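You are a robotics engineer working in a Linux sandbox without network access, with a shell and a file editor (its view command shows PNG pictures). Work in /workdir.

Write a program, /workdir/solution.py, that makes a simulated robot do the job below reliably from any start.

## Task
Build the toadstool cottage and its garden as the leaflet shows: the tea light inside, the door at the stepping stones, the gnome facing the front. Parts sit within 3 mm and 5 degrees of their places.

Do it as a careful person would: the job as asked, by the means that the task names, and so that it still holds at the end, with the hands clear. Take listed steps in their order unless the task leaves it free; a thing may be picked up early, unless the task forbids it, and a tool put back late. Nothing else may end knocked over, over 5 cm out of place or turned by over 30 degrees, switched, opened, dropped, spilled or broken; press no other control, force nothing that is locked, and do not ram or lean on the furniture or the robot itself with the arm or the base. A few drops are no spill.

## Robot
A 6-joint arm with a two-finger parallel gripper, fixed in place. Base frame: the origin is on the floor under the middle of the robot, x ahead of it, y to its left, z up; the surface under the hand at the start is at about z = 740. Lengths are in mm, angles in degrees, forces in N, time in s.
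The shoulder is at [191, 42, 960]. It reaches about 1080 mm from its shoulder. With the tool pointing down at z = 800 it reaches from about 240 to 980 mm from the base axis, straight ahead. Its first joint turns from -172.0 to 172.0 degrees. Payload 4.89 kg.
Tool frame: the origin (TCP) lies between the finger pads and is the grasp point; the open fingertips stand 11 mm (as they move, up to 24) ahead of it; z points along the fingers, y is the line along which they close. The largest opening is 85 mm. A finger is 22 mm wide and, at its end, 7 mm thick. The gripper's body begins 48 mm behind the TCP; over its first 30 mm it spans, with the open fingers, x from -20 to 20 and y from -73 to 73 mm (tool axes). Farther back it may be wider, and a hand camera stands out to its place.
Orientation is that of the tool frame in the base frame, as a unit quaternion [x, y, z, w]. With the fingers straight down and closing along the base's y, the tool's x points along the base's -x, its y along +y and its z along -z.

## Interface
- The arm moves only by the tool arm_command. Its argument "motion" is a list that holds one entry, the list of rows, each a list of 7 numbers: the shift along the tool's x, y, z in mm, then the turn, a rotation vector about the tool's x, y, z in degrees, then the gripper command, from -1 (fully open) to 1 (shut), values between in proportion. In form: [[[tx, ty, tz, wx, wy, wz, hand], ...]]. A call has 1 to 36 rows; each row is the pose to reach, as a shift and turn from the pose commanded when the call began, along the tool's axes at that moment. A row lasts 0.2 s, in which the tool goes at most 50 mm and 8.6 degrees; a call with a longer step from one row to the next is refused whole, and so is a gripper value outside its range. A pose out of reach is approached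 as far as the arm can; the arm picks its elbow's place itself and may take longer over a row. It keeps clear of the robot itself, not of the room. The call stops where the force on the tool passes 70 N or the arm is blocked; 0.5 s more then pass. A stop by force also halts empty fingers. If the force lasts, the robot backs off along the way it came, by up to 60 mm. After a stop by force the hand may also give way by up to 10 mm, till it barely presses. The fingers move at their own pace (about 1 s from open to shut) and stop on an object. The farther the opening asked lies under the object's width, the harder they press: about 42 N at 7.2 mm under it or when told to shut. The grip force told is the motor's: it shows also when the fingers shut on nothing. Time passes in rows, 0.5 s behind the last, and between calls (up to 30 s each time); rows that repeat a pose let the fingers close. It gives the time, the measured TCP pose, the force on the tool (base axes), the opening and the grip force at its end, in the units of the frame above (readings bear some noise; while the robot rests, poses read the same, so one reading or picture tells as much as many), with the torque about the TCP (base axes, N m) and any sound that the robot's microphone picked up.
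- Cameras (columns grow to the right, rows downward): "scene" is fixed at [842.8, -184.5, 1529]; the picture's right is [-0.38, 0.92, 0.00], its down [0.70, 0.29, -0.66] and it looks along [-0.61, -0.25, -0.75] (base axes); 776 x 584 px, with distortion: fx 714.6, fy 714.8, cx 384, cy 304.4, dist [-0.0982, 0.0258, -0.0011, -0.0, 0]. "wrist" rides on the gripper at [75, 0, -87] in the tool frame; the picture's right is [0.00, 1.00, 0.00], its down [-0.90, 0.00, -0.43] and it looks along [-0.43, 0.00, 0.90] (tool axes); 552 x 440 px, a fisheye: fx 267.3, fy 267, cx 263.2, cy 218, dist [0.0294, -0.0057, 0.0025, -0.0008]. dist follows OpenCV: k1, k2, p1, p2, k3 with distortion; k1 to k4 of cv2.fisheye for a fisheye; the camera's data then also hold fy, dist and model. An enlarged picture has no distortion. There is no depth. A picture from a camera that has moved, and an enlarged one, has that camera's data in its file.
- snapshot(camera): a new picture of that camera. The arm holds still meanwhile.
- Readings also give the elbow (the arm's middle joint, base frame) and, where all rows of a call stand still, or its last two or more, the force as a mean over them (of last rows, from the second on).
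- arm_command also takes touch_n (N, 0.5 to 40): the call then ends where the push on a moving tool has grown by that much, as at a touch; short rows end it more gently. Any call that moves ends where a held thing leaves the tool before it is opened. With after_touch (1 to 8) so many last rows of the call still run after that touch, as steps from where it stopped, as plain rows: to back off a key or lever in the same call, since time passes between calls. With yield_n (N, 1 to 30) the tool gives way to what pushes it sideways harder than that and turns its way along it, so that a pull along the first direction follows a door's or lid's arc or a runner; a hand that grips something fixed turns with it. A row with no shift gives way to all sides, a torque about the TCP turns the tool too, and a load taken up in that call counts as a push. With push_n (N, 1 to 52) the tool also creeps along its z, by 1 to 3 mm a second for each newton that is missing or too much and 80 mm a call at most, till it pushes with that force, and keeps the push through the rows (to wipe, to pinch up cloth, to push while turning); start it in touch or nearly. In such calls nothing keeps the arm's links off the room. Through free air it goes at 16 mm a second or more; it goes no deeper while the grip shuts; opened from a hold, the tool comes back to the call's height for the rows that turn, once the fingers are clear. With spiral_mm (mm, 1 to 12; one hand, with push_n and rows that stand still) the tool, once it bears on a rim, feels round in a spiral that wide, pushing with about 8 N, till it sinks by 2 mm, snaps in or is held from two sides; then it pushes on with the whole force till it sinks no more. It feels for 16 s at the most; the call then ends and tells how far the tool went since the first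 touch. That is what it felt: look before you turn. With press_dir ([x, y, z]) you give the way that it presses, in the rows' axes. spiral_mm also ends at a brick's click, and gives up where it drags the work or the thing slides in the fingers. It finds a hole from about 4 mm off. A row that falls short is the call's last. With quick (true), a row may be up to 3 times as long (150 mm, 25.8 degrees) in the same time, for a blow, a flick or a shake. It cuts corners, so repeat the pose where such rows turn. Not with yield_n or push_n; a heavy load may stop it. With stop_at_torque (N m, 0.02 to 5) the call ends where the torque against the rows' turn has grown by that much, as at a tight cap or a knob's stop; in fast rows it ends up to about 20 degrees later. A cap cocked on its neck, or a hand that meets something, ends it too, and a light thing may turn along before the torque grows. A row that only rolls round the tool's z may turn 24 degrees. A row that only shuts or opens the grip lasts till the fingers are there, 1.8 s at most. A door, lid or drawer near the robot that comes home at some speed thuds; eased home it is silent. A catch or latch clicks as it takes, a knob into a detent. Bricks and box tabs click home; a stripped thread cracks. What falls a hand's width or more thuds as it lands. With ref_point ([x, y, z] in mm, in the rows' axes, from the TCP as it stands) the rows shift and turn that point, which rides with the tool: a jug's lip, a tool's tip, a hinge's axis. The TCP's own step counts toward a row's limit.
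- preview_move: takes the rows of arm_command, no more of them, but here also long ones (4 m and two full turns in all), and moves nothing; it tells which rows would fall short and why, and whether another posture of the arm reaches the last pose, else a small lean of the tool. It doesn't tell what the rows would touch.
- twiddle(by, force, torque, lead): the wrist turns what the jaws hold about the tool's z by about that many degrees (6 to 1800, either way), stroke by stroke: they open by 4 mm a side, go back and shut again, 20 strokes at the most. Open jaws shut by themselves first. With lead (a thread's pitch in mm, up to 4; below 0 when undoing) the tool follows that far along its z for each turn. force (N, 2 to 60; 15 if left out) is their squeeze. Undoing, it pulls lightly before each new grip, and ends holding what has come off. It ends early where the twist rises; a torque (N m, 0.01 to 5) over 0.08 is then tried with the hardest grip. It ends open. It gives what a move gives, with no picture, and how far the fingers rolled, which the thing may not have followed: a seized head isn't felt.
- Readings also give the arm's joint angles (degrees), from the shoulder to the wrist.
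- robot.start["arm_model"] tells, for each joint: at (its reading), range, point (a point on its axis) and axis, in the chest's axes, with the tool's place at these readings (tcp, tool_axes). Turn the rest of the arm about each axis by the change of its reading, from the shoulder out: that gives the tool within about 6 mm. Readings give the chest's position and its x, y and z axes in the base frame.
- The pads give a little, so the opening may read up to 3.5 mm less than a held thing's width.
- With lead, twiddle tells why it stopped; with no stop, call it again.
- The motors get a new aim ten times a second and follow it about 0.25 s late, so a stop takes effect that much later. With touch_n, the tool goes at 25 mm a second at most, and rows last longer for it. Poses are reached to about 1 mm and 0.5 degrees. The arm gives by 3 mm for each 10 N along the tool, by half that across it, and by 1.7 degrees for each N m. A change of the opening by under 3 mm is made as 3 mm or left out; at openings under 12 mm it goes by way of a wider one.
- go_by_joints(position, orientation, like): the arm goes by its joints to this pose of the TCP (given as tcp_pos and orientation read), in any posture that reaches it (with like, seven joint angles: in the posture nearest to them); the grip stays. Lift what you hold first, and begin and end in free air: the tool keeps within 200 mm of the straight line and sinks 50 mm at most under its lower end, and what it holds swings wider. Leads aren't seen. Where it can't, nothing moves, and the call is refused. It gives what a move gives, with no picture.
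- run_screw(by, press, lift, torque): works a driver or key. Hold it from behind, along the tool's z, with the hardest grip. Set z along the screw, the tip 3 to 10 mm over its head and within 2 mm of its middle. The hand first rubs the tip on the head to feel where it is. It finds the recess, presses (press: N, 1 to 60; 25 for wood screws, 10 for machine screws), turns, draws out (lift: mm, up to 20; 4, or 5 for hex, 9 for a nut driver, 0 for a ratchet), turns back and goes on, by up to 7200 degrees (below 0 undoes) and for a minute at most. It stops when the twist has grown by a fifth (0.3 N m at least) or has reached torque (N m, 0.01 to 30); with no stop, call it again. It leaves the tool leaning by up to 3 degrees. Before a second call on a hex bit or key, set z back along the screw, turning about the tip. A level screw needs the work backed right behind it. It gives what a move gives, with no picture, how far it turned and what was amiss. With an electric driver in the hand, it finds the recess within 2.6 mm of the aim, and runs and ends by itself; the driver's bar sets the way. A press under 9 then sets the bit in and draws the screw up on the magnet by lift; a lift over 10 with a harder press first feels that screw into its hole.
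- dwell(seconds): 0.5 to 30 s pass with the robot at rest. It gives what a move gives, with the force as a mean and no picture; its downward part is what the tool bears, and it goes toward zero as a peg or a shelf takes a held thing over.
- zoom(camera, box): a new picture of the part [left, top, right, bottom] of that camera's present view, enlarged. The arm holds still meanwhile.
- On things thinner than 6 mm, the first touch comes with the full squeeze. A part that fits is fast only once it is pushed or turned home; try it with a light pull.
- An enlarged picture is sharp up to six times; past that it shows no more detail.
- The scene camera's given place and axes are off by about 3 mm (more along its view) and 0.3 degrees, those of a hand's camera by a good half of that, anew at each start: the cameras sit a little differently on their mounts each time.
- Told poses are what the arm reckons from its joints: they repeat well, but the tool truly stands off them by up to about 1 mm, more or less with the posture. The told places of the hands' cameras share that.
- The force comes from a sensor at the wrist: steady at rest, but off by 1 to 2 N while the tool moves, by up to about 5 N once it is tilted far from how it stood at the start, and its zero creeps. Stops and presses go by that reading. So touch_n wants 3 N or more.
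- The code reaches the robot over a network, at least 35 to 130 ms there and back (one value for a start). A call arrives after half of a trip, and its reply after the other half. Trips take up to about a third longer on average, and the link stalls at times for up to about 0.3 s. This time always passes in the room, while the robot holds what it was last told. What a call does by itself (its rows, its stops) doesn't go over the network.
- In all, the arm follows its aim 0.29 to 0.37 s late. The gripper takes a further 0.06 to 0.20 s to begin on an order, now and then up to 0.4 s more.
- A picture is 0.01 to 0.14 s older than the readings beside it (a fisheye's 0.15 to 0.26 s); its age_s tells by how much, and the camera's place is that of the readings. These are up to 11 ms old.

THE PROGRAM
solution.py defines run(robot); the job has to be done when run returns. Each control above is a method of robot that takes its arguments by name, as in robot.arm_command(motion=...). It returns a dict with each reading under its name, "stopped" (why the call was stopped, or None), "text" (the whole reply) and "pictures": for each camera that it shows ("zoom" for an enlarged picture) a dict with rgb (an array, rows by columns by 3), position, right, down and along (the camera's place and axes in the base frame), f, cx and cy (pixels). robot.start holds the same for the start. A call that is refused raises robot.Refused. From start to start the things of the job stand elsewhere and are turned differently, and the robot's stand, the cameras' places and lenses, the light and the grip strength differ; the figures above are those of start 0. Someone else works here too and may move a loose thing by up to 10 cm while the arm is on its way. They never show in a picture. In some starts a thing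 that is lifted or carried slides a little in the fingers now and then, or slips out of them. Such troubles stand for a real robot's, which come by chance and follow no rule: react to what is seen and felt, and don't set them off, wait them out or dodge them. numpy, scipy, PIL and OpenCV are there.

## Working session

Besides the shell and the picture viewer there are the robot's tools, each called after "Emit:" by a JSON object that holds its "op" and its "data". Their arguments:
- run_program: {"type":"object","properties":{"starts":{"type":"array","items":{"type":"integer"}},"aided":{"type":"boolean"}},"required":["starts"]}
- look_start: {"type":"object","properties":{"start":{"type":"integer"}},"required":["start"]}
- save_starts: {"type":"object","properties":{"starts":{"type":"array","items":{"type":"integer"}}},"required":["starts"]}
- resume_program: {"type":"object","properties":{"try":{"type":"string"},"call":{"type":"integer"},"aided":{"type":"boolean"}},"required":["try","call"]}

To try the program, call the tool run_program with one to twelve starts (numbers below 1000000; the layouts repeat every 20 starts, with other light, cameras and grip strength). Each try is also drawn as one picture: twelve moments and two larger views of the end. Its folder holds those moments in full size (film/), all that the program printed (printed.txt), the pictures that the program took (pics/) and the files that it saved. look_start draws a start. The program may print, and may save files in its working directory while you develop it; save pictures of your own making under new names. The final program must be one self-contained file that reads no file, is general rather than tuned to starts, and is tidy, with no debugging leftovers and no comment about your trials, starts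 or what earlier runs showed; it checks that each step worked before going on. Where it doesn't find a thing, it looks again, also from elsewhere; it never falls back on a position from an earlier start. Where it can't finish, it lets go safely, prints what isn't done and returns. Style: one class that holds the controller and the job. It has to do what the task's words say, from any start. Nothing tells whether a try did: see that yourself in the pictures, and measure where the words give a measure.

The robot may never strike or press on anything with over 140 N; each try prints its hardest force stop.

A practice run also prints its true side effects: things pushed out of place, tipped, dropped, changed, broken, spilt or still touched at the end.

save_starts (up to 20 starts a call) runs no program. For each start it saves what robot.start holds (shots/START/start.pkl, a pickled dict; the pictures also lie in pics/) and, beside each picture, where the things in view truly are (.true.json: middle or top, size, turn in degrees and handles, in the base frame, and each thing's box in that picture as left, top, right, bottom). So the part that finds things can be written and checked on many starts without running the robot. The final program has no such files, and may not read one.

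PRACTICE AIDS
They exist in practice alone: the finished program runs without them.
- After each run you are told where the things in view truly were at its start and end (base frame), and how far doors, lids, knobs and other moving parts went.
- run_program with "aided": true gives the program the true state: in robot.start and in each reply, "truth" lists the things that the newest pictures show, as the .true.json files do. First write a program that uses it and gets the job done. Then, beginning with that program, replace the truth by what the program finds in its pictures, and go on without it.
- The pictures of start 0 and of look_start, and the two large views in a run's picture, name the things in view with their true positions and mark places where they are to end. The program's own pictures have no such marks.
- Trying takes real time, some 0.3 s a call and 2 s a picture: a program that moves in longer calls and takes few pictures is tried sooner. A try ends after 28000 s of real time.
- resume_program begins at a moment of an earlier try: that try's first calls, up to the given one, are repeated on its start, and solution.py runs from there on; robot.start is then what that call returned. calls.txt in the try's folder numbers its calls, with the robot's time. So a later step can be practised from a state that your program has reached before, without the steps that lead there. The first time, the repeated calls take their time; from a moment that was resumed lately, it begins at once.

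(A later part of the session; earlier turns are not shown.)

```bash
    return sorted(found, key=lambda grip: grip.cost)


def search_pattern(step, rings):
    """Sideways offsets, from the middle outward."""
    offsets = [np.zeros(3)]
    for ring in range(1, rings + 1):
        angles = (np.arange(6 * ring) * (1 + 6 * (ring // 2)) % (6 * ring)) * 2 * np.pi / (6 * ring)
        offsets += list(ring * step * np.c_[np.cos(angles), np.sin(angles), 0 * angles])
    return offsets
EOF
cat > src/e_builder.py <<'EOF'


# -------------------------------------------------------------------------------------------- the job

SEEN = 0.45
TRIES = 6


class CottageBuilder:
    """Controls the arm and builds the cottage.  A step that goes wrong raises RuntimeError."""

    def __init__(self, robot):
        self.robot = robot
        self.note(robot.start)
        self.opening = OPEN
        self.lens = robot.start["pictures"]["wrist"]
        self.mount = inverse(self.hand) @ camera_pose(self.lens)
        self.mount_error = np.eye(4)
        self.cast = np.array([0, 0, 4.4])
        self.kinds = make_kinds()
        self.steps = make_steps()
        self.plate_shape = body(plate_solids())
        self.plate = None
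        self.fixtures = []
        self.slots = []
        self.pieces = [Record(kind=self.kinds[step.name], at=None, last=None) for step in self.steps]
        self.held = None

    def run(self):
        try:
            self.find_plate()
            self.find_kit()
            for step in self.steps:
                self.carry_out(step)
        except (RuntimeError, self.robot.Refused) as trouble:
            print("Stopped:", trouble)
        self.withdraw()
        missing = [step.name for step in self.steps if step.piece is None]
        print("Not done: " + ", ".join(missing) if missing else "The cottage and its garden are built.")

    # ---- the arm

    def note(self, reading):
        self.reading = reading
        tool = np.eye(4)
        tool[:3, :3] = Rotation.from_quat(reading["orientation"]).as_matrix()
        tool[:3, 3] = reading["tcp_pos"]
        self.hand = tool @ TOOL

    def rows(self, path):
        steps = [inverse(self.hand @ TOOL) @ T @ TOOL for T in path]
        return [[[*D[:3, 3].tolist(), *Rotation.from_matrix(D[:3, :3]).as_rotvec(degrees=True).tolist(),
                  1 - 2 * self.opening / OPEN] for D in steps]]

    def follow(self, path, **options):
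        """Runs through the poses; tells whether the arm went all the way without a stop."""
        while path:
            count = next((k for k, T in enumerate(path) if k == 36 or angle_between(self.hand, T) > 165), len(path))
            self.note(self.robot.arm_command(motion=self.rows(path[:count]), **options))
            if self.held and self.reading["width"] < self.held.width - 2.5:
                piece, self.held = self.held.piece, None
                piece.last = self.hand
                raise RuntimeError(f"the {piece.kind.name} slipped out of the fingers")
            if self.reading["stopped"] or distance(self.hand, path[count - 1]) > 6:
                return False
            path = path[count:]
        return True

    def move(self, *poses):
        if not self.follow(through([self.hand, *poses], 30 if self.held else 42)):
            raise RuntimeError(f"the arm did not get there ({self.reading['stopped']})")

    def settle(self, goal):
        """Takes out the last fraction of a millimetre that the joints' friction leaves."""
        self.move(goal)
        for _ in range(4):
            error = goal[:3, 3] - self.hand[:3, 3]
            if np.linalg.norm(error[:2]) < 0.25:
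                break
            self.follow([shifted(self.hand, 0.7 * error)] * 2)

    def feel_down(self, level, force, slow=()):
        """Lowers the TCP to that level or to a touch, slowly near the levels given; tells if nothing touched."""
        heights = [self.hand[2, 3]]
        while heights[-1] > level:
            near = any(abs(heights[-1] - z) < 4.5 for z in slow)
            heights.append(max(level, heights[-1] - (1 if near else 3)))
        return self.follow([raised(self.hand, z - heights[0]) for z in heights[1:]], touch_n=force)

    def set_fingers(self, opening):
        if opening != self.opening:
            self.opening = opening
            self.follow([self.hand] * 3)

    def in_reach(self, *poses):
        path = through(poses, 60, 30)
        path = [path[k] for k in thinned(path, 36)]
        if max(abs(wrist_turn(T)) for T in poses[1:]) > 160:
            return False
        return "every row is in reach" in self.robot.preview_move(motion=self.rows(path))["text"]

    def outline(self):
        """Boxes round the hand and what it holds."""
        if not self.held:
            return np.vstack([hand_boxes(self.opening), hand_boxes(self.reading["width"])])
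        cloud = apply(self.held.pose, self.held.piece.kind.shape.cloud)
        return np.vstack([hand_boxes(self.held.width), [np.c_[cloud.min(0), cloud.max(0)]]])

    def route(self, goal, *beyond):
        """Corners of a clear way to the goal (up, across, down), or None."""
        boxes, cloud = self.outline(), self.obstacles()
        height = max(self.hand[2, 3], goal[2, 3])
        if distance(raised(self.hand, height - self.hand[2, 3]), raised(goal, height - goal[2, 3])) > 40:
            height = max(height, *(self.floor + 95 + T[2, 3] - lowest(boxes, T) for T in (self.hand, goal)))
        for away in (0, 35, 80, 140):
            for extra in range(0, 240, 20):
                tops = [shifted(T, (*away * unit(T[:2, 3]), height + extra - T[2, 3])) for T in (self.hand, goal)]
                corners = [self.hand, *tops, goal]
                across = through(corners if away else tops, 20, 12)
                if gap(cloud, boxes, across[2:-3] if away else across) > 11:
                    if self.in_reach(*corners, *beyond):
                        return corners[1:]
                    break
        return None

    def travel(self, goal, way=None):
        way = way or self.route(goal)
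        if way is None:
            raise RuntimeError("there is no clear way for the hand")
        for corner in way:
            if distance(self.hand, corner) > 2 or angle_between(self.hand, corner) > 1:
                self.move(corner)

    # ---- what is known of the table

    @property
    def floor(self):
        return TABLE_HEIGHT + BOARD_THICKNESS if self.plate is None else self.plate[2, 3] - PLATE_THICKNESS

    def bodies(self, but=None):
        return self.fixtures + [(p.kind.shape, p.at) for p in self.pieces if p.at is not None and p is not but]

    def obstacles(self, but=None):
        return np.vstack([np.zeros((1, 3)), *(apply(T, shape.cloud) for shape, T in self.bodies(but))])

    def level_under(self, point):
        """The height of the table, board, plate or rack under a point."""
        levels = [self.floor - BOARD_THICKNESS]
        for shape, T in self.fixtures:
            top = T[2, 3] + shape.cloud[:, 2].max()
            if share_inside(np.array([[*point[:2], top - 1]]), [(shape, T)]):
                levels.append(top)
        return max(levels)

    # ---- the camera

    def photograph(self, point, radius):
        """An enlarged picture of what lies within the radius of a point."""
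        local = apply(inverse(self.hand @ self.mount), point)
        half = radius * self.lens["f"] / np.linalg.norm(local)
        middle = through_lens(self.lens, local)
        height, width = self.lens["rgb"].shape[:2]
        part = np.clip([*(middle - half), *(middle + half)], 0, [width, height] * 2).astype(int).tolist()
        picture = self.robot.zoom(camera="wrist", box=part)["pictures"]["zoom"]
        view = make_view(picture, camera_pose(picture) @ self.mount_error, self.cast)
        view.hand = camera_pose(picture) @ inverse(self.mount)
        view.fingers = body([solid(box(*b), "dark", 12) for b in hand_boxes(self.reading["width"])[1:]])
        return view

    def viewpoint(self, point, yaw, slant, span, pitch=0):
        """The hand's pose from which the camera sees the point that far off, at that slant to the fingers."""
        sight = span * np.array([np.sin(np.radians(slant)), 0, -np.cos(np.radians(slant))])
        return pose(*point, yaw, pitch) @ pose(*(-sight - self.mount[:3, 3]))

    def look_from(self, viewpoints, point, radius):
        """A picture from the first of the viewpoints that the hand can get to, or None."""
        self.opening = OPEN
        cloud, boxes = self.obstacles(), hand_boxes(OPEN)
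        for T in viewpoints:
            if abs(wrist_turn(T)) < 155 and gap(cloud, boxes, [T]) > 14 and self.in_reach(self.hand, T):
                way = self.route(T)
                if way:
                    self.travel(T, way)
                    self.follow([self.hand])
                    return self.photograph(point, radius)
        return None

    def survey(self, points):
        """Wide pictures of the ground round each point."""
        views = []
        for point in points:
            yaw = neutral_yaw(point)
            choices = [self.viewpoint(point, yaw + turn, 12, 290, pitch)
                       for pitch in (0, 15, 30) for turn in (0, -70, 70, -140, 140)]
            views.append(self.look_from(choices, point, 125))
        return [view for view in views if view]

    def look_closely(self, piece, T, earlier):
        """A picture from the side that shows most of the piece, other than the sides of earlier views."""
        shape, others = piece.kind.shape, self.bodies(piece)
        point, choices = apply(T, shape.middle), []
        for yaw, (slant, pitch) in itertools.product(range(0, 360, 30), ((24, 0), (41, 0), (15, 25))):
            hand = self.viewpoint(point, yaw, slant, 170 + shape.radius, pitch)
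            eye = (hand @ self.mount)[:3, 3]
            if abs(wrist_turn(hand)) < 155 and all(unit(eye - point) @ unit(v.camera[:3, 3] - point) < 0.88 for v in earlier):
                worth = len(visible_edges(shape, T, eye, others))
                choices.append((worth * (1 - abs(wrist_turn(hand) - wrist_turn(self.hand)) / 600 - pitch / 60), hand))
        choices.sort(key=lambda choice: -choice[0])
        view = self.look_from([hand for _, hand in choices], point, shape.radius + 14)
        if view is None:
            raise RuntimeError(f"the camera cannot get a view of the {piece.kind.name}")
        return view

    def screen(self, views, piece=None):
        """Tells the views what else is known to stand in them."""
        for view in views:
            view.others = self.bodies(piece) + ([(view.fingers, view.hand)] if view.hand is not None else [])
        return views

    # ---- finding things

    def candidates(self, area, thing, rests, count, piece=None):
        """Rated poses of a thing in a chart, the best first, apart from places that are taken."""
        shape, step = thing.shape, max(3.0, np.degrees(6 / thing.shape.radius))
        found = []
        others = self.bodies(piece)
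        self.screen(area.views, piece)
        for upright, poses in itertools.groupby(rests, lambda T: lean(T) < 1):
            span = 360 if not upright else 360 / thing.turns if thing.turns else step
            guesses = sweep(area, shape, list(poses), np.linspace(0, span, int(np.ceil(span / step)), endpoint=False))
            free = (T for T in itertools.islice(guesses, 12 * count)
                    if share_inside(apply(T, shape.cloud[thinned(shape.cloud, 80)]), others) < 0.35)
            for T in itertools.islice(free, count):
                views = showing(area.views, shape, T)
                if views:
                    turns = [turned_about(T, apply(T, shape.middle), k * step / 2) for k in (0, -1, 1)]
                    T = best_near(views, shape, turns, grid(7.5, 1.5), 1.0)[1]
                    T = refine(views, shape, T, (3, 3, 0, 0, 0, 4), reaches=(3, 1.5, 1))
                    found.append((rating(views, shape, T), T))
        return sorted(found, key=lambda item: -item[0])

    def find_fixture(self, area, thing, level):
        found = self.candidates(area, thing, [pose(z=level)], 3)
        return found[0][1] if found and found[0][0] > 0.25 else None

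    def find_plate(self):
        """Finds the base plate, feels its height and calibrates the hand's camera on its holes."""
        level = self.floor + PLATE_THICKNESS
        picture = self.robot.start["pictures"]["scene"]
        scene = make_view(picture, camera_pose(picture))
        area = chart([scene], [self.hand[:3, 3]], 800)
        tint = sample(scene.tint, project(scene, np.dstack([area.ground, np.full(area.ground.shape[:2], level)])))
        green = cv2.morphologyEx(np.uint8((tint[..., 0] < -0.25) & (tint[..., 1] < -0.4)), cv2.MORPH_OPEN, np.ones((7, 7)))
        count, labels, sizes, _ = cv2.connectedComponentsWithStats(green)
        if count < 2:
            raise RuntimeError("the base plate is not to be seen")
        lawn = labels == 1 + np.argmax(sizes[1:, cv2.CC_STAT_AREA])
        scene.tint -= np.median(tint[lawn], 0) - np.float32(COLOURS["lawn"][:3])
        middle = np.r_[area.ground[lawn].mean(0), level]
        leaflet = make_leaflet()
        leaflet_at = self.find_fixture(chart([scene], [middle], 450), leaflet, self.floor)
        self.fixtures = [] if leaflet_at is None else [(leaflet.shape, leaflet_at)]
        plate = Record(shape=self.plate_shape, turns=1)
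        guess = self.find_fixture(chart(self.survey([middle]), [middle], 180), plate, level)
        if guess is None:
            raise RuntimeError("the base plate is not to be seen")
        self.plate = raised(guess, self.feel_level(apply(guess, (-80, 0, 0))) - level)
        self.fixtures.append((self.plate_shape, self.plate))
        self.calibrate()

    def feel_level(self, point):
        above = pose(*point, neutral_yaw(point)) @ pose(z=finger_reach(0))
        self.opening = 0.0
        self.travel(raised(above, 12))
        if self.feel_down(above[2, 3] - 12, 3, above[2, 3] + np.arange(-8, 9, 8)):
            raise RuntimeError("the base plate is not to be felt")
        level = self.hand[2, 3] - finger_reach(0)
        self.move(raised(self.hand, 40))
        return level

    def calibrate(self):
        views = []
        for turn, u in ((-90, -105), (-90, 0), (0, 0), (90, 0), (90, -105)):
            point = apply(self.plate, (u, 15, 0))
            views.append(self.look_from([self.viewpoint(point, neutral_yaw(point) + turn, 12, 200)], point, 72))
        views = [view for view in views if view]
        holes = body(plate_holes())
        told = [view.camera for view in views]
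        v = fit_edges(views, holes, lambda v: [inverse(c @ nudge(v[6:])) @ self.plate @ nudge(v[:6]) for c in told],
                      (10, 10, 0, 0, 0, 2, 3, 3, 4, 0.3, 0.3, 0.3), (6, 5, 4, 3, 2, 1, 0.7, 0.5))
        self.plate[:] = self.plate @ nudge(v[:6])
        self.mount_error = nudge(v[6:])
        tints = []
        for view in views:
            view.camera = view.camera @ self.mount_error
            points, colours = visible_skin(self.plate_shape, self.plate, view.camera[:3, 3])
            pixels = project(view, apply(self.plate, points[colours == "lawn"]))
            tints.append(sample(view.tint, pixels[in_picture(view, pixels), None])[:, 0])
        self.cast = self.cast + np.median(np.vstack(tints), 0) - COLOURS["lawn"][:3]
        if len(views) < 3 or rating(views, holes, self.plate) < SEEN:
            raise RuntimeError("the holes of the base plate are not clear")

    def kit_points(self):
        """Points on the board from which wide pictures show all that belongs to the kit."""
        spots = [(210, 10), (210, 200), (40, 200), (-130, 200), (-290, 190), (-290, 20), (-130, 30), (40, 30)]
        return apply(self.plate, [(u, v, -10) for u, v in spots])

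    def find_kit(self):
        """Finds the board, the racks and the pieces, as far as they show in one survey."""
        area = chart(self.survey(self.kit_points()), self.kit_points(), 180)
        board = make_board()
        board_at = self.find_fixture(area, board, self.floor)
        for rack in make_racks(self.kinds):
            T = self.find_fixture(area, rack, self.floor)
            if T is not None:
                self.fixtures.append((rack.bare, T))
                self.slots += [(name, T @ slot) for name, slot in rack.slots]
        if board_at is not None:
            self.fixtures.append((board.shape, board_at))
        for name, T in self.slots:
            piece = next(p for p in self.pieces if p.kind.name == name and p.at is None)
            if rating(self.screen(showing(area.views, piece.kind.shape, T)), piece.kind.shape, T) > 0.4:
                piece.at = T
        for kind in self.kinds.values():
            for piece in self.pieces:
                if piece.kind is kind and piece.at is None:
                    found = self.whereabouts(piece, area)
                    piece.at = found[0] if found else None

    def whereabouts(self, piece, area):
        """Where the piece may be in a chart, the likeliest pose first."""
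        kind = piece.kind
        found = self.candidates(area, kind, [pose(z=self.floor)], 3, piece)
        if not found or found[0][0] < 0.65:
            levels = self.floor + np.array([-BOARD_THICKNESS, 0, PLATE_THICKNESS])
            rests = [raised(T, level) for T in (np.eye(4), *kind.lying) for level in levels]
            found += self.candidates(area, kind, rests, 4, piece)
        return [T for merit, T in sorted(found, key=lambda item: -item[0]) if merit > 0.3]

    def fit(self, piece, views, T, reach):
        """The piece's pose near T, and how well it suits the views."""
        kind, shape = piece.kind, piece.kind.shape
        self.screen(views, piece)
        if reach:
            T = best_near(views, shape, [T], grid(reach, 1.0), 0.7)[1]
            if kind.turns == 1:
                T = best_near(views, shape, [T @ pose(yaw=a) for a in range(0, 360, 15)], grid(1, 1), 0.5, 250)[1]
        spin = 6 * bool(kind.turns)
        free = refine(views, shape, T, (2, 2, 2.5, 3, 3, spin), T @ pose(*shape.middle), (3, 2, 1.2, 0.7))
        merit = rating(views, shape, free)
        if lean(free) < 10:
            level = min((T[2, 3], self.level_under(free[:3, 3])), key=lambda z: abs(z - free[2, 3]))
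            upright = pose(*apply(free, shape.middle)[:2], level, heading(free)) @ pose(*-shape.middle[:2])
            upright = refine(views, shape, upright, (1.5, 1.5, 0, 0, 0, spin), reaches=(1.5, 1, 0.6))
            if rating(views, shape, upright) > merit - 0.04:
                return upright, rating(views, shape, upright)
        return free, merit

    def confirm(self, piece, T):
        """Looks closely for the piece near T; if it is there, notes its pose and gives the views."""
        views = []
        for _ in range(3 if piece.kind.turns == 1 or lean(T) > 10 else 1):
            views.append(self.look_closely(piece, T, views))
            T, merit = self.fit(piece, views, T, 8 if len(views) == 1 else 3)
        piece.at = T if merit > SEEN else None
        return views if merit > SEEN else None

    def locate(self, piece):
        """Makes sure where the piece is, searching for it if need be.  Gives the close views of it."""
        if piece.at is not None:
            piece.last = piece.at
            views = self.confirm(piece, piece.at)
            if views:
                return views
        regions = [self.kit_points(), self.kit_points() * (1.1, 1.1, 1), self.kit_points() * (0.9, 0.9, 1)]
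        if piece.last is not None:
            regions.insert(0, [(*piece.last[:2, 3] + d, self.floor) for d in ((45, 45), (45, -45), (-45, -45), (-45, 45))])
        for points in regions:
            for T in self.whereabouts(piece, chart(self.survey(points), points, 160))[:3]:
                views = self.confirm(piece, T)
                if views:
                    return views
        raise RuntimeError(f"the {piece.kind.name} is not to be found")

    # ---- handling pieces

    def plan(self, piece, places):
        """The best grip with which the piece can be taken and set down at one of the places."""
        kind, others = piece.kind, self.obstacles(piece)
        nearby = {}

        def room(hand, T, grip, lifts):
            key = T[:3, 3].tobytes()
            if key not in nearby:
                nearby[key] = others[np.linalg.norm(others[:, :2] - T[:2, 3], axis=1) < 260]
            boxes = hand_boxes(grip.opening)
            floor = min(self.floor, apply(T, kind.shape.cloud)[:, 2].min())
            low = min(lowest(boxes, hand), lowest(hand_boxes(grip.width), hand))
            if abs(wrist_turn(hand)) > 155 or lean(hand) > 65 or low < floor + 1:
                return 0
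            cloud = nearby[key][nearby[key][:, 2] > floor + 0.5]
            own = gap(apply(T, kind.shape.cloud), boxes, [hand])
            return min(own + 2 * (own > 1.5), gap(cloud, boxes, [raised(hand, z) for z in lifts]))

        plans = []
        for grip in grips(kind):
            if len(plans) > 5 and grip.cost > sorted(plan.cost for plan in plans)[5]:
                break
            hand = piece.at @ grip.hand
            first = room(hand, piece.at, grip, (0, 20, 45))
            if first < 1.5:
                continue
            cost = grip.cost + 0.7 * max(0, 6 - first) + abs(wrist_turn(hand)) / 200 + lean(hand) / 40
            for T in sorted(places, key=lambda T: abs(wrist_turn(T @ grip.hand) - wrist_turn(hand))):
                second = room(T @ grip.hand, T, grip, (0, 20, 45, 80))
                if second > 1.5:
                    swing = abs(wrist_turn(T @ grip.hand) - wrist_turn(hand))
                    plans.append(Record(cost=cost + 0.7 * max(0, 6 - second) + swing / 200, grip=grip, place=T))
                if second > 6:
                    break
        for plan in sorted(plans, key=lambda plan: plan.cost)[:40]:
            hand, end = piece.at @ plan.grip.hand, plan.place @ plan.grip.hand
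            if self.in_reach(self.hand, raised(end, 90), end, raised(end, 90)) and self.route(raised(hand, 55), hand):
                return plan
        return None

    def pick(self, piece, grip, views):
        kind = piece.kind
        self.opening = OPEN
        self.travel(raised(piece.at @ grip.hand, 55))
        self.follow([self.hand])
        view = self.photograph(apply(piece.at, kind.shape.middle), kind.shape.radius + 10)
        T, _ = self.fit(piece, [*views, view], piece.at, 0)
        if rating([view], kind.shape, T) < 0.8 * SEEN:
            raise RuntimeError(f"the {kind.name} is no longer where it was")
        if not kind.turns:
            T = T @ pose(yaw=heading(inverse(T) @ piece.at))
        piece.at = T
        hand = T @ grip.hand
        self.set_fingers(grip.opening)
        above = apply(T, kind.shape.cloud)[:, 2].max() - lowest(hand_boxes(grip.opening), hand)
        self.move(raised(hand, min(55, above + 8)))
        touched = not self.feel_down(hand[2, 3] + 1, 5, (hand[2, 3],))
        if touched and self.hand[2, 3] > hand[2, 3] + 2.5:
            self.move(raised(hand, 55))
            raise RuntimeError(f"the fingers met something at the {kind.name}")
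        if not touched:
            self.settle(hand)
        lateral = apply(inverse(self.hand), hand[:3, 3])[1]
        in_hand = pose(y=-lateral) @ inverse(self.hand) @ T
        self.set_fingers(0.0 if kind.squeeze is None else grip.width - kind.squeeze)
        width = self.reading["width"]
        if not grip.width - (kind.squeeze or 0) - 3.5 < width < grip.width + 3.5:
            self.set_fingers(grip.opening)
            self.move(raised(hand, 55))
            raise RuntimeError(f"the fingers did not close on the {kind.name}")
        self.held = Record(piece=piece, grip=grip, width=width, pose=in_hand, origin=T)
        piece.at = None
        self.held.view = self.look_at_held()
        self.move(raised(self.hand, 24))

    def look_at_held(self):
        shape = self.held.piece.kind.shape
        return self.photograph(apply(self.hand @ self.held.pose, shape.middle), min(shape.radius + 6, 60))

    def insert(self, place, depth):
        """Brings the held piece over its place and lowers it that deep, feeling for the opening if need be."""
        self.travel(raised(place @ inverse(self.held.pose), depth + 25))
        self.follow([self.hand])
        self.look_at_held()
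        goal = place @ inverse(self.held.pose)
        seat = goal[2, 3]
        rim = seat + depth
        self.feel_down(rim + 6, 4)
        for offset in search_pattern(0.8, 3):
            self.settle(shifted(raised(goal, depth + 4), offset))
            for force in (4, 8, 14):
                self.feel_down(seat - 3, force, (rim, seat))
                if not seat + 1.2 < self.hand[2, 3] < rim - 2:
                    break
            if self.hand[2, 3] < seat + min(2.5, depth / 2):
                return
            self.move(raised(self.hand, rim + 4 - self.hand[2, 3]))
        raise RuntimeError(f"the {self.held.piece.kind.name} does not go in")

    def release(self):
        held, self.held = self.held, None
        held.piece.at = self.hand @ held.pose
        self.set_fingers(held.grip.opening)
        self.move(raised(self.hand, 55))

    def put_back(self):
        """Returns a held piece to where it was taken from."""
        if self.held:
            self.insert(self.held.origin, PEG)
            self.release()

    def withdraw(self):
        try:
            self.put_back()
            self.opening = OPEN
            self.move(raised(self.hand, max(0, self.floor + 260 - self.hand[2, 3])))
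        except (RuntimeError, self.robot.Refused) as trouble:
            print("While withdrawing:", trouble)

    # ---- the steps

    def place_of(self, step):
        """Where the step's piece belongs, given how the pieces that bear it really stand."""
        place = self.plate @ step.place
        if step.hosts:
            top = (0, 0, step.hosts[0].piece.kind.shape.cloud[:, 2].max())
            real = np.array([apply(host.piece.at, top) for host in step.hosts]) @ [1, 1j, 0]
            drawn = np.array([apply(self.plate @ host.place, top) for host in step.hosts]) @ [1, 1j, 0]
            shift = np.mean(real - drawn)
            turn = np.angle(np.sum((real - real.mean()) * np.conj(drawn - drawn.mean())), deg=True)
            place = shifted(place @ pose(yaw=turn), (shift.real, shift.imag, 0))
        return place

    def check(self, piece, place):
        """Looks whether a piece that was set down stands at the place."""
        views = []
        for _ in range(2):
            views.append(self.look_closely(piece, place, views))
        T, merit = self.fit(piece, views, place, 0)
        shift, turn = deviation(piece.kind, T, place)
        piece.at = T
        if merit < SEEN or shift > 2.5 or turn > (20 if piece.kind.name == "smoke puff" else 4):
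            raise RuntimeError(f"the {piece.kind.name} does not sit right")

    def carry_out(self, step):
        taken = [other.piece for other in self.steps]
        piece = min((p for p in self.pieces if p.kind.name == step.name and not any(p is q for q in taken)),
                    key=lambda p: np.inf if p.at is None else distance(p.at, self.plate))
        for _ in range(TRIES):
            try:
                self.put_back()
                views = self.locate(piece)
                place = self.place_of(step)
                plan = self.plan(piece, alike(piece.kind, place))
                if plan is None:
                    raise RuntimeError(f"there is no room to grip the {step.name}")
                self.pick(piece, plan.grip, views)
                self.insert(plan.place, step.depth)
                self.release()
                self.check(piece, plan.place)
                step.piece = piece
                return
            except RuntimeError as trouble:
                print(f"Trying again: {trouble}.")
        raise RuntimeError(f"the {step.name} could not be put in place")


def run(robot):
    CottageBuilder(robot).run()
EOF
cat > src/z_dev.py <<'EOF'


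# ---- development wrapper
import pickle, time as _time, traceback as _tb
np.set_printoptions(precision=2, suppress=True, linewidth=200)
LOG = [None]
def log(*a): print(*a, file=LOG[0], flush=True)
def fmt(T):
    if T is None: return 'None'
    y, p, r = Rotation.from_matrix(T[:3, :3]).as_euler('ZYX', degrees=True)
    return '(%.1f %.1f %.1f|%.1f %.1f %.1f)' % (*T[:3, 3], y, p, r)
class Rec:
    def __init__(s, robot):
        s.r = robot; s.start = robot.start; s.Refused = robot.Refused; s.n = 0; s.truth = {}; s.f = open('calls.pkl', 'wb') if not hasattr(robot, 'replay') else None
        s.save('start', {}, robot.start)
    def save(s, name, kw, r):
        for t in r.get('truth') or []: s.truth.setdefault(t['name'], []).append((s.n, t))
        if s.f:
            r = dict(r); r['pictures'] = {k: {a: b for a, b in p.items() if a != 'rgb'} for k, p in (r.get('pictures') or {}).items()}
            pickle.dump((name, kw, r), s.f); s.f.flush()
    def __getattr__(s, name):
        def f(**kw):
            s.n += 1
            r = getattr(s.r, name)(**kw); s.save(name, kw, r); return r
        return f
class Dev(CottageBuilder):
    def say(s, *a): log('%4d %5.0f' % (s.robot.n, s.reading['time_s']), *a)
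    def true(s, name, T):
        L = [(np.linalg.norm(np.array(t['centre']) - apply(T, s.kinds[name].shape.middle)), t) for k, v in s.robot.truth.items() for n, t in v[-6:] if name.split()[-1] in k and name.split()[0] in k and n >= s.robot.n - 1 and 'centre' in t] if T is not None else []
        if not L: return ''
        t = min(L, key=lambda a: a[0])[1]
        return 'TRUE d=%s yaw %s tilt %s' % (np.round(np.array(t['centre']) - apply(T, s.kinds[name].shape.middle), 1), wrap(t['yaw'] + 180), t['tilt'])
    def follow(s, path, **o):
        r = super().follow(path, **o)
        if not r or 'touch_n' in o: s.say('   follow', o, 'to', fmt(path[-1]) if path else '', 'at', s.reading['tcp_pos'], s.reading['ft_force'], s.reading['width'], (s.reading['stopped'] or '')[:60])
        return r
    def fit(s, piece, views, T, reach):
        U, m = super().fit(piece, views, T, reach)
        s.say('  fit', piece.kind.name, len(views), fmt(U), '%.2f' % m, 'moved', (U - T)[:3, 3], s.true(piece.kind.name, U)); return U, m
    def candidates(s, area, thing, rests, count, piece=None):
        t = _time.time(); f = super().candidates(area, thing, rests, count, piece)
        s.say('  cand', getattr(thing, 'name', '%.0f' % thing.shape.radius), '%.1fs' % (_time.time() - t), ' '.join('%.2f%s' % (m, fmt(T)) for m, T in f[:3])); return f
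    def plan(s, piece, places):
        t = _time.time(); p = super().plan(piece, places)
        s.say('  plan', '%.1fs' % (_time.time() - t), *(('cost %.1f' % p.cost, 'grip', fmt(p.grip.hand), p.grip.opening, 'to', fmt(p.place), 'hand', fmt(p.place @ p.grip.hand)) if p else ('NONE',))); return p
    def look_at_held(s):
        v = super().look_at_held()
        s.say('  held', s.held.width, s.reading['width'], fmt(s.held.pose), s.true(s.held.piece.kind.name, s.hand @ s.held.pose)); return v
    def calibrate(s):
        super().calibrate(); s.say('plate', fmt(s.plate), 'mount', fmt(s.mount_error), s.cast)
    def find_kit(s):
        super().find_kit(); s.say('unseen', [p.kind.name for p in s.pieces if p.at is None])
    def carry_out(s, step):
        s.say('STEP', step.name, 'cpu %.0f' % _time.process_time()); super().carry_out(step)
_print = print
def print(*a, **k):
    _print(*a, **k)
    if 'file' not in k: _print('!!!', *a, file=LOG[0], flush=True)
def run(robot):
    LOG[0] = LOG[0] or open('log.txt', 'w')
    try: Dev(Rec(robot)).run()
    except Exception: log(_tb.format_exc()); raise
EOF
cat > build.sh <<'EOF'
#!/bin/sh
cd /workdir
if [ "$1" = final ]; then cat src/[a-y]_*.py > solution.py; else cat src/*.py > solution.py; fi
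python -c "import ast;ast.parse(open('/workdir/solution.py').read())" && wc -l solution.py
EOF
chmod +x build.sh; sed -i 's/tint=tint, maps={}, others=\[\])/tint=tint, maps={}, others=[], hand=None)/' src/c_vision.py; ./build.sh
cat > t12.py <<'EOF'
from dev import *
import sys,pickle,time
exec(source('a','b','c','d','e','z')); LOG[0]=sys.stdout
from geo import start,truth
class R:
    Refused=KeyError; replay=1
for s in map(int,sys.argv[1:]):
    r=R(); r.start=start(s); t=time.time(); b=Dev(Rec(r)); print('init',time.time()-t,{k.name:[round(lean(T)) for T in k.lying] for k in b.kinds.values()} if s==0 else s,file=sys.stdout)
    T,C=pickle.load(open(f'/tmp/sv{s}.pkl','rb'))
    V=[make_view(p,camera_pose(p)@C) for p in map(raw,zooms(f'009_start{s}'))]
    b.survey=lambda pts:[V[2]] if len(pts)==1 else V[:8]
    b.feel_level=lambda p:765.6; b.calibrate=lambda:None
    b.find_plate(); b.plate[:]=T; b.find_kit()
EOF
time python t12.py 0 11 19
```

```text
1460 solution.py
init 1.4184331893920898 {'roof': [], 'ceiling frame': [], 'door wall': [90], 'window wall': [90], 'post': [90], 'tea light': [90, 136], 'large fir tier': [180], 'middle fir tier': [180], 'top fir tier': [124], 'fence': [90], 'gnome': [96, 96, 96, 96, 96, 90, 82, 90], 'fir trunk': [92], 'smoke puff': [78, 76, 72, 76]}
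   0     0   cand 256 4.2s 0.51(275.3 -676.5 746.7|0.2 0.0 0.0) 0.32(206.1 -970.0 746.7|-179.8 0.0 0.0) 0.24(134.2 -677.4 746.7|0.4 0.0 0.0)
   0     0   cand 131 1.0s 0.82(322.7 -563.1 765.7|0.1 0.0 0.0) 0.31(399.0 -561.5 765.7|0.1 0.0 0.0) 0.24(218.4 -556.2 765.7|-172.9 0.0 0.0)
   0     0   cand 414 1.1s 0.00(495.2 -579.8 746.6|90.4 0.0 0.0)
   0     0   cand 105 3.7s 0.16(464.9 -365.1 746.6|161.8 0.0 0.0) 0.14(369.6 -377.5 746.6|158.4 0.0 0.0) 0.12(484.9 -484.8 746.6|83.6 0.0 0.0)
   0     0   cand 150 3.7s 0.66(415.2 -344.7 746.6|0.2 0.0 0.0) 0.10(274.0 -660.1 746.6|175.8 0.0 0.0) 0.01(171.4 -649.7 746.6|-179.8 0.0 0.0)
   0     0   cand 93 2.7s 0.64(496.1 -567.2 746.6|-179.8 0.0 0.0) 0.41(496.0 -528.6 746.6|-179.9 0.0 0.0) 0.20(459.6 -381.8 746.6|172.6 0.0 0.0)
   0     0   cand 71 2.4s 0.83(45.1 -389.0 746.6|0.3 0.0 0.0) 0.38(238.6 -414.3 746.6|87.6 0.0 0.0) 0.38(158.9 -412.5 746.6|17.2 0.0 0.0)
   0     0   cand roof 2.7s 0.84(52.8 -564.2 746.6|0.3 0.0 0.0) 0.16(90.3 -555.2 746.6|41.0 0.0 0.0) 0.14(50.2 -503.8 746.6|-0.6 0.0 0.0)
   0     0   cand post 0.6s 0.30(426.2 -406.8 746.6|71.8 0.0 0.0) 0.21(469.6 -407.2 746.6|76.2 0.0 0.0) 0.00(535.4 -395.4 746.6|48.6 0.0 0.0)
   0     0   cand post 4.5s 0.41(459.4 -407.3 774.5|-179.7 90.0 0.0) 0.38(379.9 -406.3 739.9|90.5 0.0 0.0) 0.37(449.0 -402.2 765.6|70.0 0.0 0.0)
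   0     0   cand post 0.7s 0.32(426.1 -406.7 746.6|73.6 0.0 0.0) 0.22(469.7 -407.1 746.6|77.0 0.0 0.0) 0.00(535.4 -395.4 746.6|48.6 0.0 0.0)
   0     0   cand post 4.4s 0.40(379.8 -406.5 739.9|91.6 0.0 0.0) 0.39(451.1 -403.1 765.6|80.5 0.0 0.0) 0.36(157.2 -482.4 755.5|-96.9 90.0 0.0)
   0     0   cand post 0.6s 0.32(426.1 -406.7 746.6|73.6 0.0 0.0) 0.22(469.7 -407.1 746.6|77.0 0.0 0.0) 0.00(535.4 -395.4 746.6|48.6 0.0 0.0)
   0     0   cand post 4.6s 0.39(451.1 -403.1 765.6|80.5 0.0 0.0) 0.36(157.2 -482.4 755.5|-96.9 90.0 0.0) 0.36(438.0 -402.5 765.6|81.1 0.0 0.0)
   0     0   cand post 0.7s 0.32(427.2 -396.8 746.6|74.5 0.0 0.0) 0.30(470.1 -407.1 746.6|79.3 0.0 0.0) 0.00(535.4 -395.4 746.6|48.6 0.0 0.0)
   0     0   cand post 4.3s 0.36(157.2 -482.4 755.5|-96.9 90.0 0.0) 0.35(159.4 -505.8 755.5|-97.7 90.0 0.0) 0.33(423.6 -402.5 765.6|75.5 0.0 0.0)
   0     0   cand tea light 0.4s 0.81(331.8 -429.1 746.6|7.6 0.0 0.0) 0.47(207.2 -688.4 746.6|-0.2 0.0 0.0) 0.00(319.8 -698.3 746.6|7.1 0.0 0.0)
   0     0   cand large fir tier 0.8s 0.81(240.4 -411.5 746.6|5.5 0.0 0.0) 0.75(242.3 -411.4 746.6|5.2 0.0 0.0) 0.58(158.3 -411.0 746.6|-0.3 0.0 0.0)
   0     0   cand middle fir tier 0.4s 0.80(158.3 -412.0 746.6|-7.5 0.0 0.0) 0.80(158.3 -412.0 746.6|-7.8 0.0 0.0) 0.35(153.2 -318.3 746.6|7.6 0.0 0.0)
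   0     0   cand top fir tier 0.2s 0.81(157.6 -322.3 746.6|8.4 0.0 0.0) 0.81(157.6 -322.3 746.6|8.4 0.0 0.0) 0.80(157.5 -322.3 746.6|-8.6 0.0 0.0)
   0     0   cand gnome 1.0s 0.69(434.1 -377.3 746.6|60.7 0.0 0.0) 0.30(442.0 -374.5 746.6|-26.8 0.0 0.0) 0.19(-51.8 -643.4 746.6|37.6 0.0 0.0)
   0     0   cand smoke puff 0.7s 0.74(501.2 -389.7 746.6|47.1 0.0 0.0) 0.45(672.2 -677.0 746.6|-39.1 0.0 0.0) 0.41(-88.4 -682.1 746.6|-117.1 0.0 0.0)
   0     0 unseen []
init 1.1771080493927002 11
   0     0   cand 256 4.4s 0.21(265.8 -838.6 746.7|0.4 0.0 0.0) 0.13(195.8 -1132.7 746.7|-179.1 0.0 0.0) 0.11(119.7 -840.0 746.7|0.5 0.0 0.0)
   0     0   cand 131 1.0s 0.74(320.8 -712.6 765.7|0.2 0.0 0.0) 0.24(214.9 -694.6 765.7|-175.5 0.0 0.0) 0.24(396.5 -711.7 765.7|-0.0 0.0 0.0)
   0     0   cand 414 1.3s 0.00(267.6 -712.3 746.6|0.0 0.0 0.0)
   0     0   cand 105 3.6s 0.31(361.0 -498.5 746.6|-0.3 0.0 0.0) 0.26(415.5 -492.4 746.6|-1.3 0.0 0.0) 0.26(475.9 -494.9 746.6|174.6 0.0 0.0)
   0     0   cand 150 3.0s 0.64(412.8 -494.5 746.6|0.3 0.0 0.0) 0.40(269.0 -495.2 746.6|-179.8 0.0 0.0) 0.22(485.7 -506.6 746.6|-7.5 0.0 0.0)
   0     0   cand 93 2.8s 0.44(495.0 -717.7 746.6|176.1 0.0 0.0) 0.19(503.6 -597.7 746.6|-9.4 0.0 0.0) 0.14(488.3 -531.6 746.6|177.8 0.0 0.0)
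   0     0   cand 71 1.8s 0.73(43.2 -538.9 746.6|0.2 0.0 0.0) 0.38(145.1 -507.8 746.6|7.0 0.0 0.0) 0.34(237.5 -566.6 746.6|81.9 0.0 0.0)
   0     0   cand roof 2.3s 0.72(50.8 -714.2 746.6|0.3 0.0 0.0) 0.17(2.2 -684.5 746.6|-2.5 0.0 0.0) 0.16(82.6 -710.0 746.6|10.9 0.0 0.0)
   0     0   cand door wall 0.8s 0.16(246.5 -791.5 746.6|172.2 0.0 0.0) 0.13(147.0 -795.5 746.6|-3.5 0.0 0.0) 0.11(114.2 -796.2 746.6|4.1 0.0 0.0)
   0     0   cand door wall 4.2s 0.37(244.7 -848.5 768.9|92.9 0.0 90.0) 0.36(463.4 -726.5 768.9|90.6 0.0 90.0) 0.28(415.2 -861.7 743.2|91.8 0.0 90.0)
   0     0   cand window wall 0.8s 0.18(148.0 -794.3 746.6|-2.6 0.0 0.0) 0.17(229.3 -792.6 746.6|4.2 0.0 0.0) 0.15(116.0 -793.9 746.6|0.3 0.0 0.0)
   0     0   cand window wall 4.8s 0.37(237.1 -889.7 749.9|-175.6 0.0 90.0) 0.34(325.8 -842.1 768.9|91.3 0.0 90.0) 0.26(493.1 -737.0 768.9|1.1 0.0 90.0)
   0     0   cand post 0.5s 0.43(479.6 -486.1 746.6|71.3 0.0 0.0) 0.43(299.2 -501.5 746.6|75.2 0.0 0.0) 0.17(366.9 -496.3 746.6|40.4 0.0 0.0)
   0     0   cand post 4.4s 0.52(471.0 -559.0 755.5|-0.1 90.0 0.0) 0.43(299.2 -501.5 746.6|75.2 0.0 0.0) 0.36(155.4 -656.1 755.5|-96.9 90.0 0.0)
   0     0   cand post 0.4s 0.43(479.6 -486.1 746.6|71.3 0.0 0.0) 0.43(299.2 -501.5 746.6|75.2 0.0 0.0) 0.17(366.9 -496.3 746.6|40.4 0.0 0.0)
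   0     0   cand post 4.4s 0.43(299.2 -501.5 746.6|75.2 0.0 0.0) 0.38(533.5 -646.1 774.5|-89.4 90.0 0.0) 0.36(155.4 -656.1 755.5|-96.9 90.0 0.0)
   0     0   cand post 0.5s 0.43(299.2 -501.5 746.6|75.2 0.0 0.0) 0.17(366.9 -496.3 746.6|40.4 0.0 0.0) 0.00(510.1 -547.6 746.6|75.5 0.0 0.0)
   0     0   cand post 4.2s 0.43(299.2 -501.5 746.6|75.2 0.0 0.0) 0.38(533.5 -646.1 774.5|-89.4 90.0 0.0) 0.36(155.4 -656.1 755.5|-96.9 90.0 0.0)
   0     0   cand post 0.4s 0.25(388.3 -554.7 746.6|68.7 0.0 0.0) 0.17(366.9 -496.3 746.6|40.4 0.0 0.0) 0.00(510.1 -547.6 746.6|75.5 0.0 0.0)
   0     0   cand post 4.6s 0.38(533.5 -646.1 774.5|-89.4 90.0 0.0) 0.36(155.4 -656.1 755.5|-96.9 90.0 0.0) 0.33(-23.1 -764.0 748.8|89.4 90.0 0.0)
   0     0   cand tea light 0.3s 0.63(313.1 -564.9 746.6|-7.6 0.0 0.0) 0.32(205.7 -842.1 746.6|0.2 0.0 0.0) 0.28(-49.5 -452.2 746.6|-7.3 0.0 0.0)
   0     0   cand tea light 3.5s 0.63(313.1 -564.9 746.6|-7.6 0.0 0.0) 0.54(319.7 -563.8 764.6|-1.0 44.0 180.0) 0.42(314.1 -560.5 765.6|7.2 0.0 0.0)
   0     0   cand large fir tier 0.7s 0.77(238.1 -561.2 746.6|6.5 0.0 0.0) 0.75(238.1 -561.6 746.6|5.8 0.0 0.0) 0.52(145.8 -505.1 746.6|6.0 0.0 0.0)
   0     0   cand middle fir tier 0.4s 0.77(145.8 -505.3 746.6|-0.5 0.0 0.0) 0.76(145.8 -505.3 746.6|-7.2 0.0 0.0) 0.35(233.9 -507.6 746.6|7.4 0.0 0.0)
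   0     0   cand top fir tier 0.4s 0.77(232.5 -501.3 746.6|-0.3 0.0 0.0) 0.77(232.6 -501.3 746.6|-0.3 0.0 0.0) 0.77(232.5 -501.3 746.6|-9.2 0.0 0.0)
   0     0   cand gnome 1.4s 0.23(-55.6 -794.0 746.6|-82.7 0.0 0.0) 0.21(452.9 -550.0 746.6|-6.7 0.0 0.0) 0.00(-33.9 -791.3 746.6|-92.3 0.0 0.0)
   0     0   cand gnome 15.4s 0.40(444.9 -510.7 757.2|-170.1 0.0 -82.0) 0.24(-57.9 -797.5 739.9|-82.5 0.0 0.0) 0.23(-90.1 -767.1 757.2|-141.3 -0.0 -82.0)
   0     0   cand smoke puff 0.8s 0.51(564.2 -605.4 746.6|92.6 0.0 0.0) 0.23(-33.6 -726.5 746.6|101.8 0.0 0.0) 0.21(-55.8 -721.4 746.6|132.9 0.0 0.0)
   0     0   cand smoke puff 7.6s 0.51(564.2 -605.4 746.6|92.6 0.0 0.0) 0.32(-26.9 -758.7 768.2|-76.9 -72.0 0.0) 0.32(672.8 -852.5 768.2|-57.7 -72.0 0.0)
   0     0 unseen []
init 1.549851655960083 19
   0     0   cand 256 4.5s 0.64(268.5 -721.0 746.7|1.9 0.0 0.0) 0.50(347.3 -1019.4 746.7|-179.9 0.0 0.0) 0.46(501.9 -1039.7 746.7|173.8 0.0 0.0)
   0     0   cand 131 1.1s 0.79(323.4 -613.8 765.7|0.1 0.0 0.0) 0.30(399.5 -612.4 765.7|-0.0 0.0 0.0) 0.23(327.4 -693.9 765.7|-79.4 0.0 0.0)
   0     0   cand 414 1.2s 
   0     0   cand 105 4.1s 0.31(433.4 -398.2 746.6|1.4 0.0 0.0) 0.29(481.9 -395.1 746.6|174.9 0.0 0.0) 0.14(378.0 -433.0 746.6|159.5 0.0 0.0)
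   0     0   cand 150 3.6s 0.67(415.7 -395.3 746.6|0.3 0.0 0.0) 0.47(271.9 -395.9 746.6|-180.0 0.0 0.0) 0.00(238.6 -699.7 746.6|179.8 0.0 0.0)
   0     0   cand 93 3.3s 0.66(496.7 -617.9 746.6|-179.8 0.0 0.0) 0.19(455.3 -430.7 746.6|176.4 0.0 0.0) 0.16(492.8 -434.5 746.6|173.5 0.0 0.0)
   0     0   cand 71 2.2s 0.84(46.1 -439.6 746.6|0.3 0.0 0.0) 0.39(247.0 -476.1 746.6|79.0 0.0 0.0) 0.37(156.7 -449.6 746.6|7.5 0.0 0.0)
   0     0   cand roof 2.3s 0.81(53.7 -614.6 746.6|0.3 0.0 0.0) 0.24(38.1 -582.2 746.6|53.7 0.0 0.0) 0.14(90.6 -605.1 746.6|43.3 0.0 0.0)
   0     0   cand post 0.7s 0.30(497.9 -451.7 746.6|50.4 0.0 0.0) 0.21(475.8 -451.4 746.6|80.8 0.0 0.0) 0.21(434.4 -449.8 746.6|87.9 0.0 0.0)
   0     0   cand post 4.9s 0.42(415.7 -449.9 774.5|-3.5 90.0 0.0) 0.40(374.3 -455.8 774.5|3.2 90.0 0.0) 0.39(526.5 -452.9 774.5|-179.4 90.0 0.0)
   0     0   cand post 0.8s 0.33(497.8 -452.1 746.6|52.5 0.0 0.0) 0.31(437.4 -451.4 746.6|77.5 0.0 0.0) 0.26(478.6 -450.0 746.6|79.3 0.0 0.0)
   0     0   cand post 4.2s 0.47(162.7 -561.8 748.8|-96.2 90.0 0.0) 0.38(-14.0 -677.3 748.8|93.4 90.0 0.0) 0.37(472.9 -455.1 774.5|2.4 90.0 0.0)
   0     0   cand post 0.7s 0.33(497.8 -452.1 746.6|52.5 0.0 0.0) 0.31(437.4 -451.4 746.6|77.5 0.0 0.0) 0.26(478.6 -450.0 746.6|79.3 0.0 0.0)
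   0     0   cand post 4.4s 0.48(159.0 -670.6 748.8|92.8 90.0 0.0) 0.38(-14.0 -677.3 748.8|93.4 90.0 0.0) 0.37(472.9 -455.1 774.5|2.4 90.0 0.0)
   0     0   cand post 0.7s 0.33(497.8 -452.1 746.6|52.5 0.0 0.0) 0.31(437.4 -451.4 746.6|77.5 0.0 0.0) 0.26(478.6 -450.0 746.6|79.3 0.0 0.0)
   0     0   cand post 4.1s 0.39(251.1 -690.6 748.8|176.9 90.0 0.0) 0.38(-14.0 -677.3 748.8|93.4 90.0 0.0) 0.37(472.9 -455.1 774.5|2.4 90.0 0.0)
   0     0   cand tea light 0.6s 0.80(333.5 -450.8 746.6|-6.3 0.0 0.0) 0.70(205.0 -742.9 746.6|6.2 0.0 0.0) 0.61(332.5 -454.3 746.6|8.3 0.0 0.0)
   0     0   cand large fir tier 1.0s 0.80(246.6 -475.9 746.6|0.5 0.0 0.0) 0.80(246.7 -476.0 746.6|5.6 0.0 0.0) 0.55(160.1 -448.6 746.6|4.3 0.0 0.0)
   0     0   cand middle fir tier 0.6s 0.79(159.8 -450.2 746.6|0.8 0.0 0.0) 0.79(159.8 -450.2 746.6|-7.8 0.0 0.0) 0.32(292.1 -348.6 746.6|-7.0 0.0 0.0)
   0     0   cand top fir tier 0.4s 0.80(298.3 -346.2 746.6|0.3 0.0 0.0) 0.80(298.3 -346.1 746.6|8.3 0.0 0.0) 0.80(298.3 -346.2 746.6|8.3 0.0 0.0)
   0     0   cand gnome 1.2s 0.67(379.8 -364.4 746.6|54.3 0.0 0.0) 0.18(-47.8 -695.4 746.6|39.6 0.0 0.0) 0.00(-35.7 -690.2 746.6|-92.6 0.0 0.0)
   0     0   cand smoke puff 0.8s 0.48(179.5 -304.4 746.6|92.5 0.0 0.0) 0.30(74.8 -325.0 746.6|7.9 0.0 0.0) 0.25(47.7 -344.7 746.6|-7.1 0.0 0.0)
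   0     0   cand smoke puff 7.0s 0.64(575.0 -552.4 742.4|6.4 78.0 -0.0) 0.49(167.0 -326.3 765.6|-124.2 0.0 0.0) 0.44(179.7 -312.8 765.6|-107.2 0.0 0.0)
   0     0 unseen []<string>:1440: UserWarning: Gimbal lock detected. Setting third angle to zero since it is not possible to uniquely determine all angles.

real	3m8.905s
user	3m16.544s
sys	0m0.776s
```

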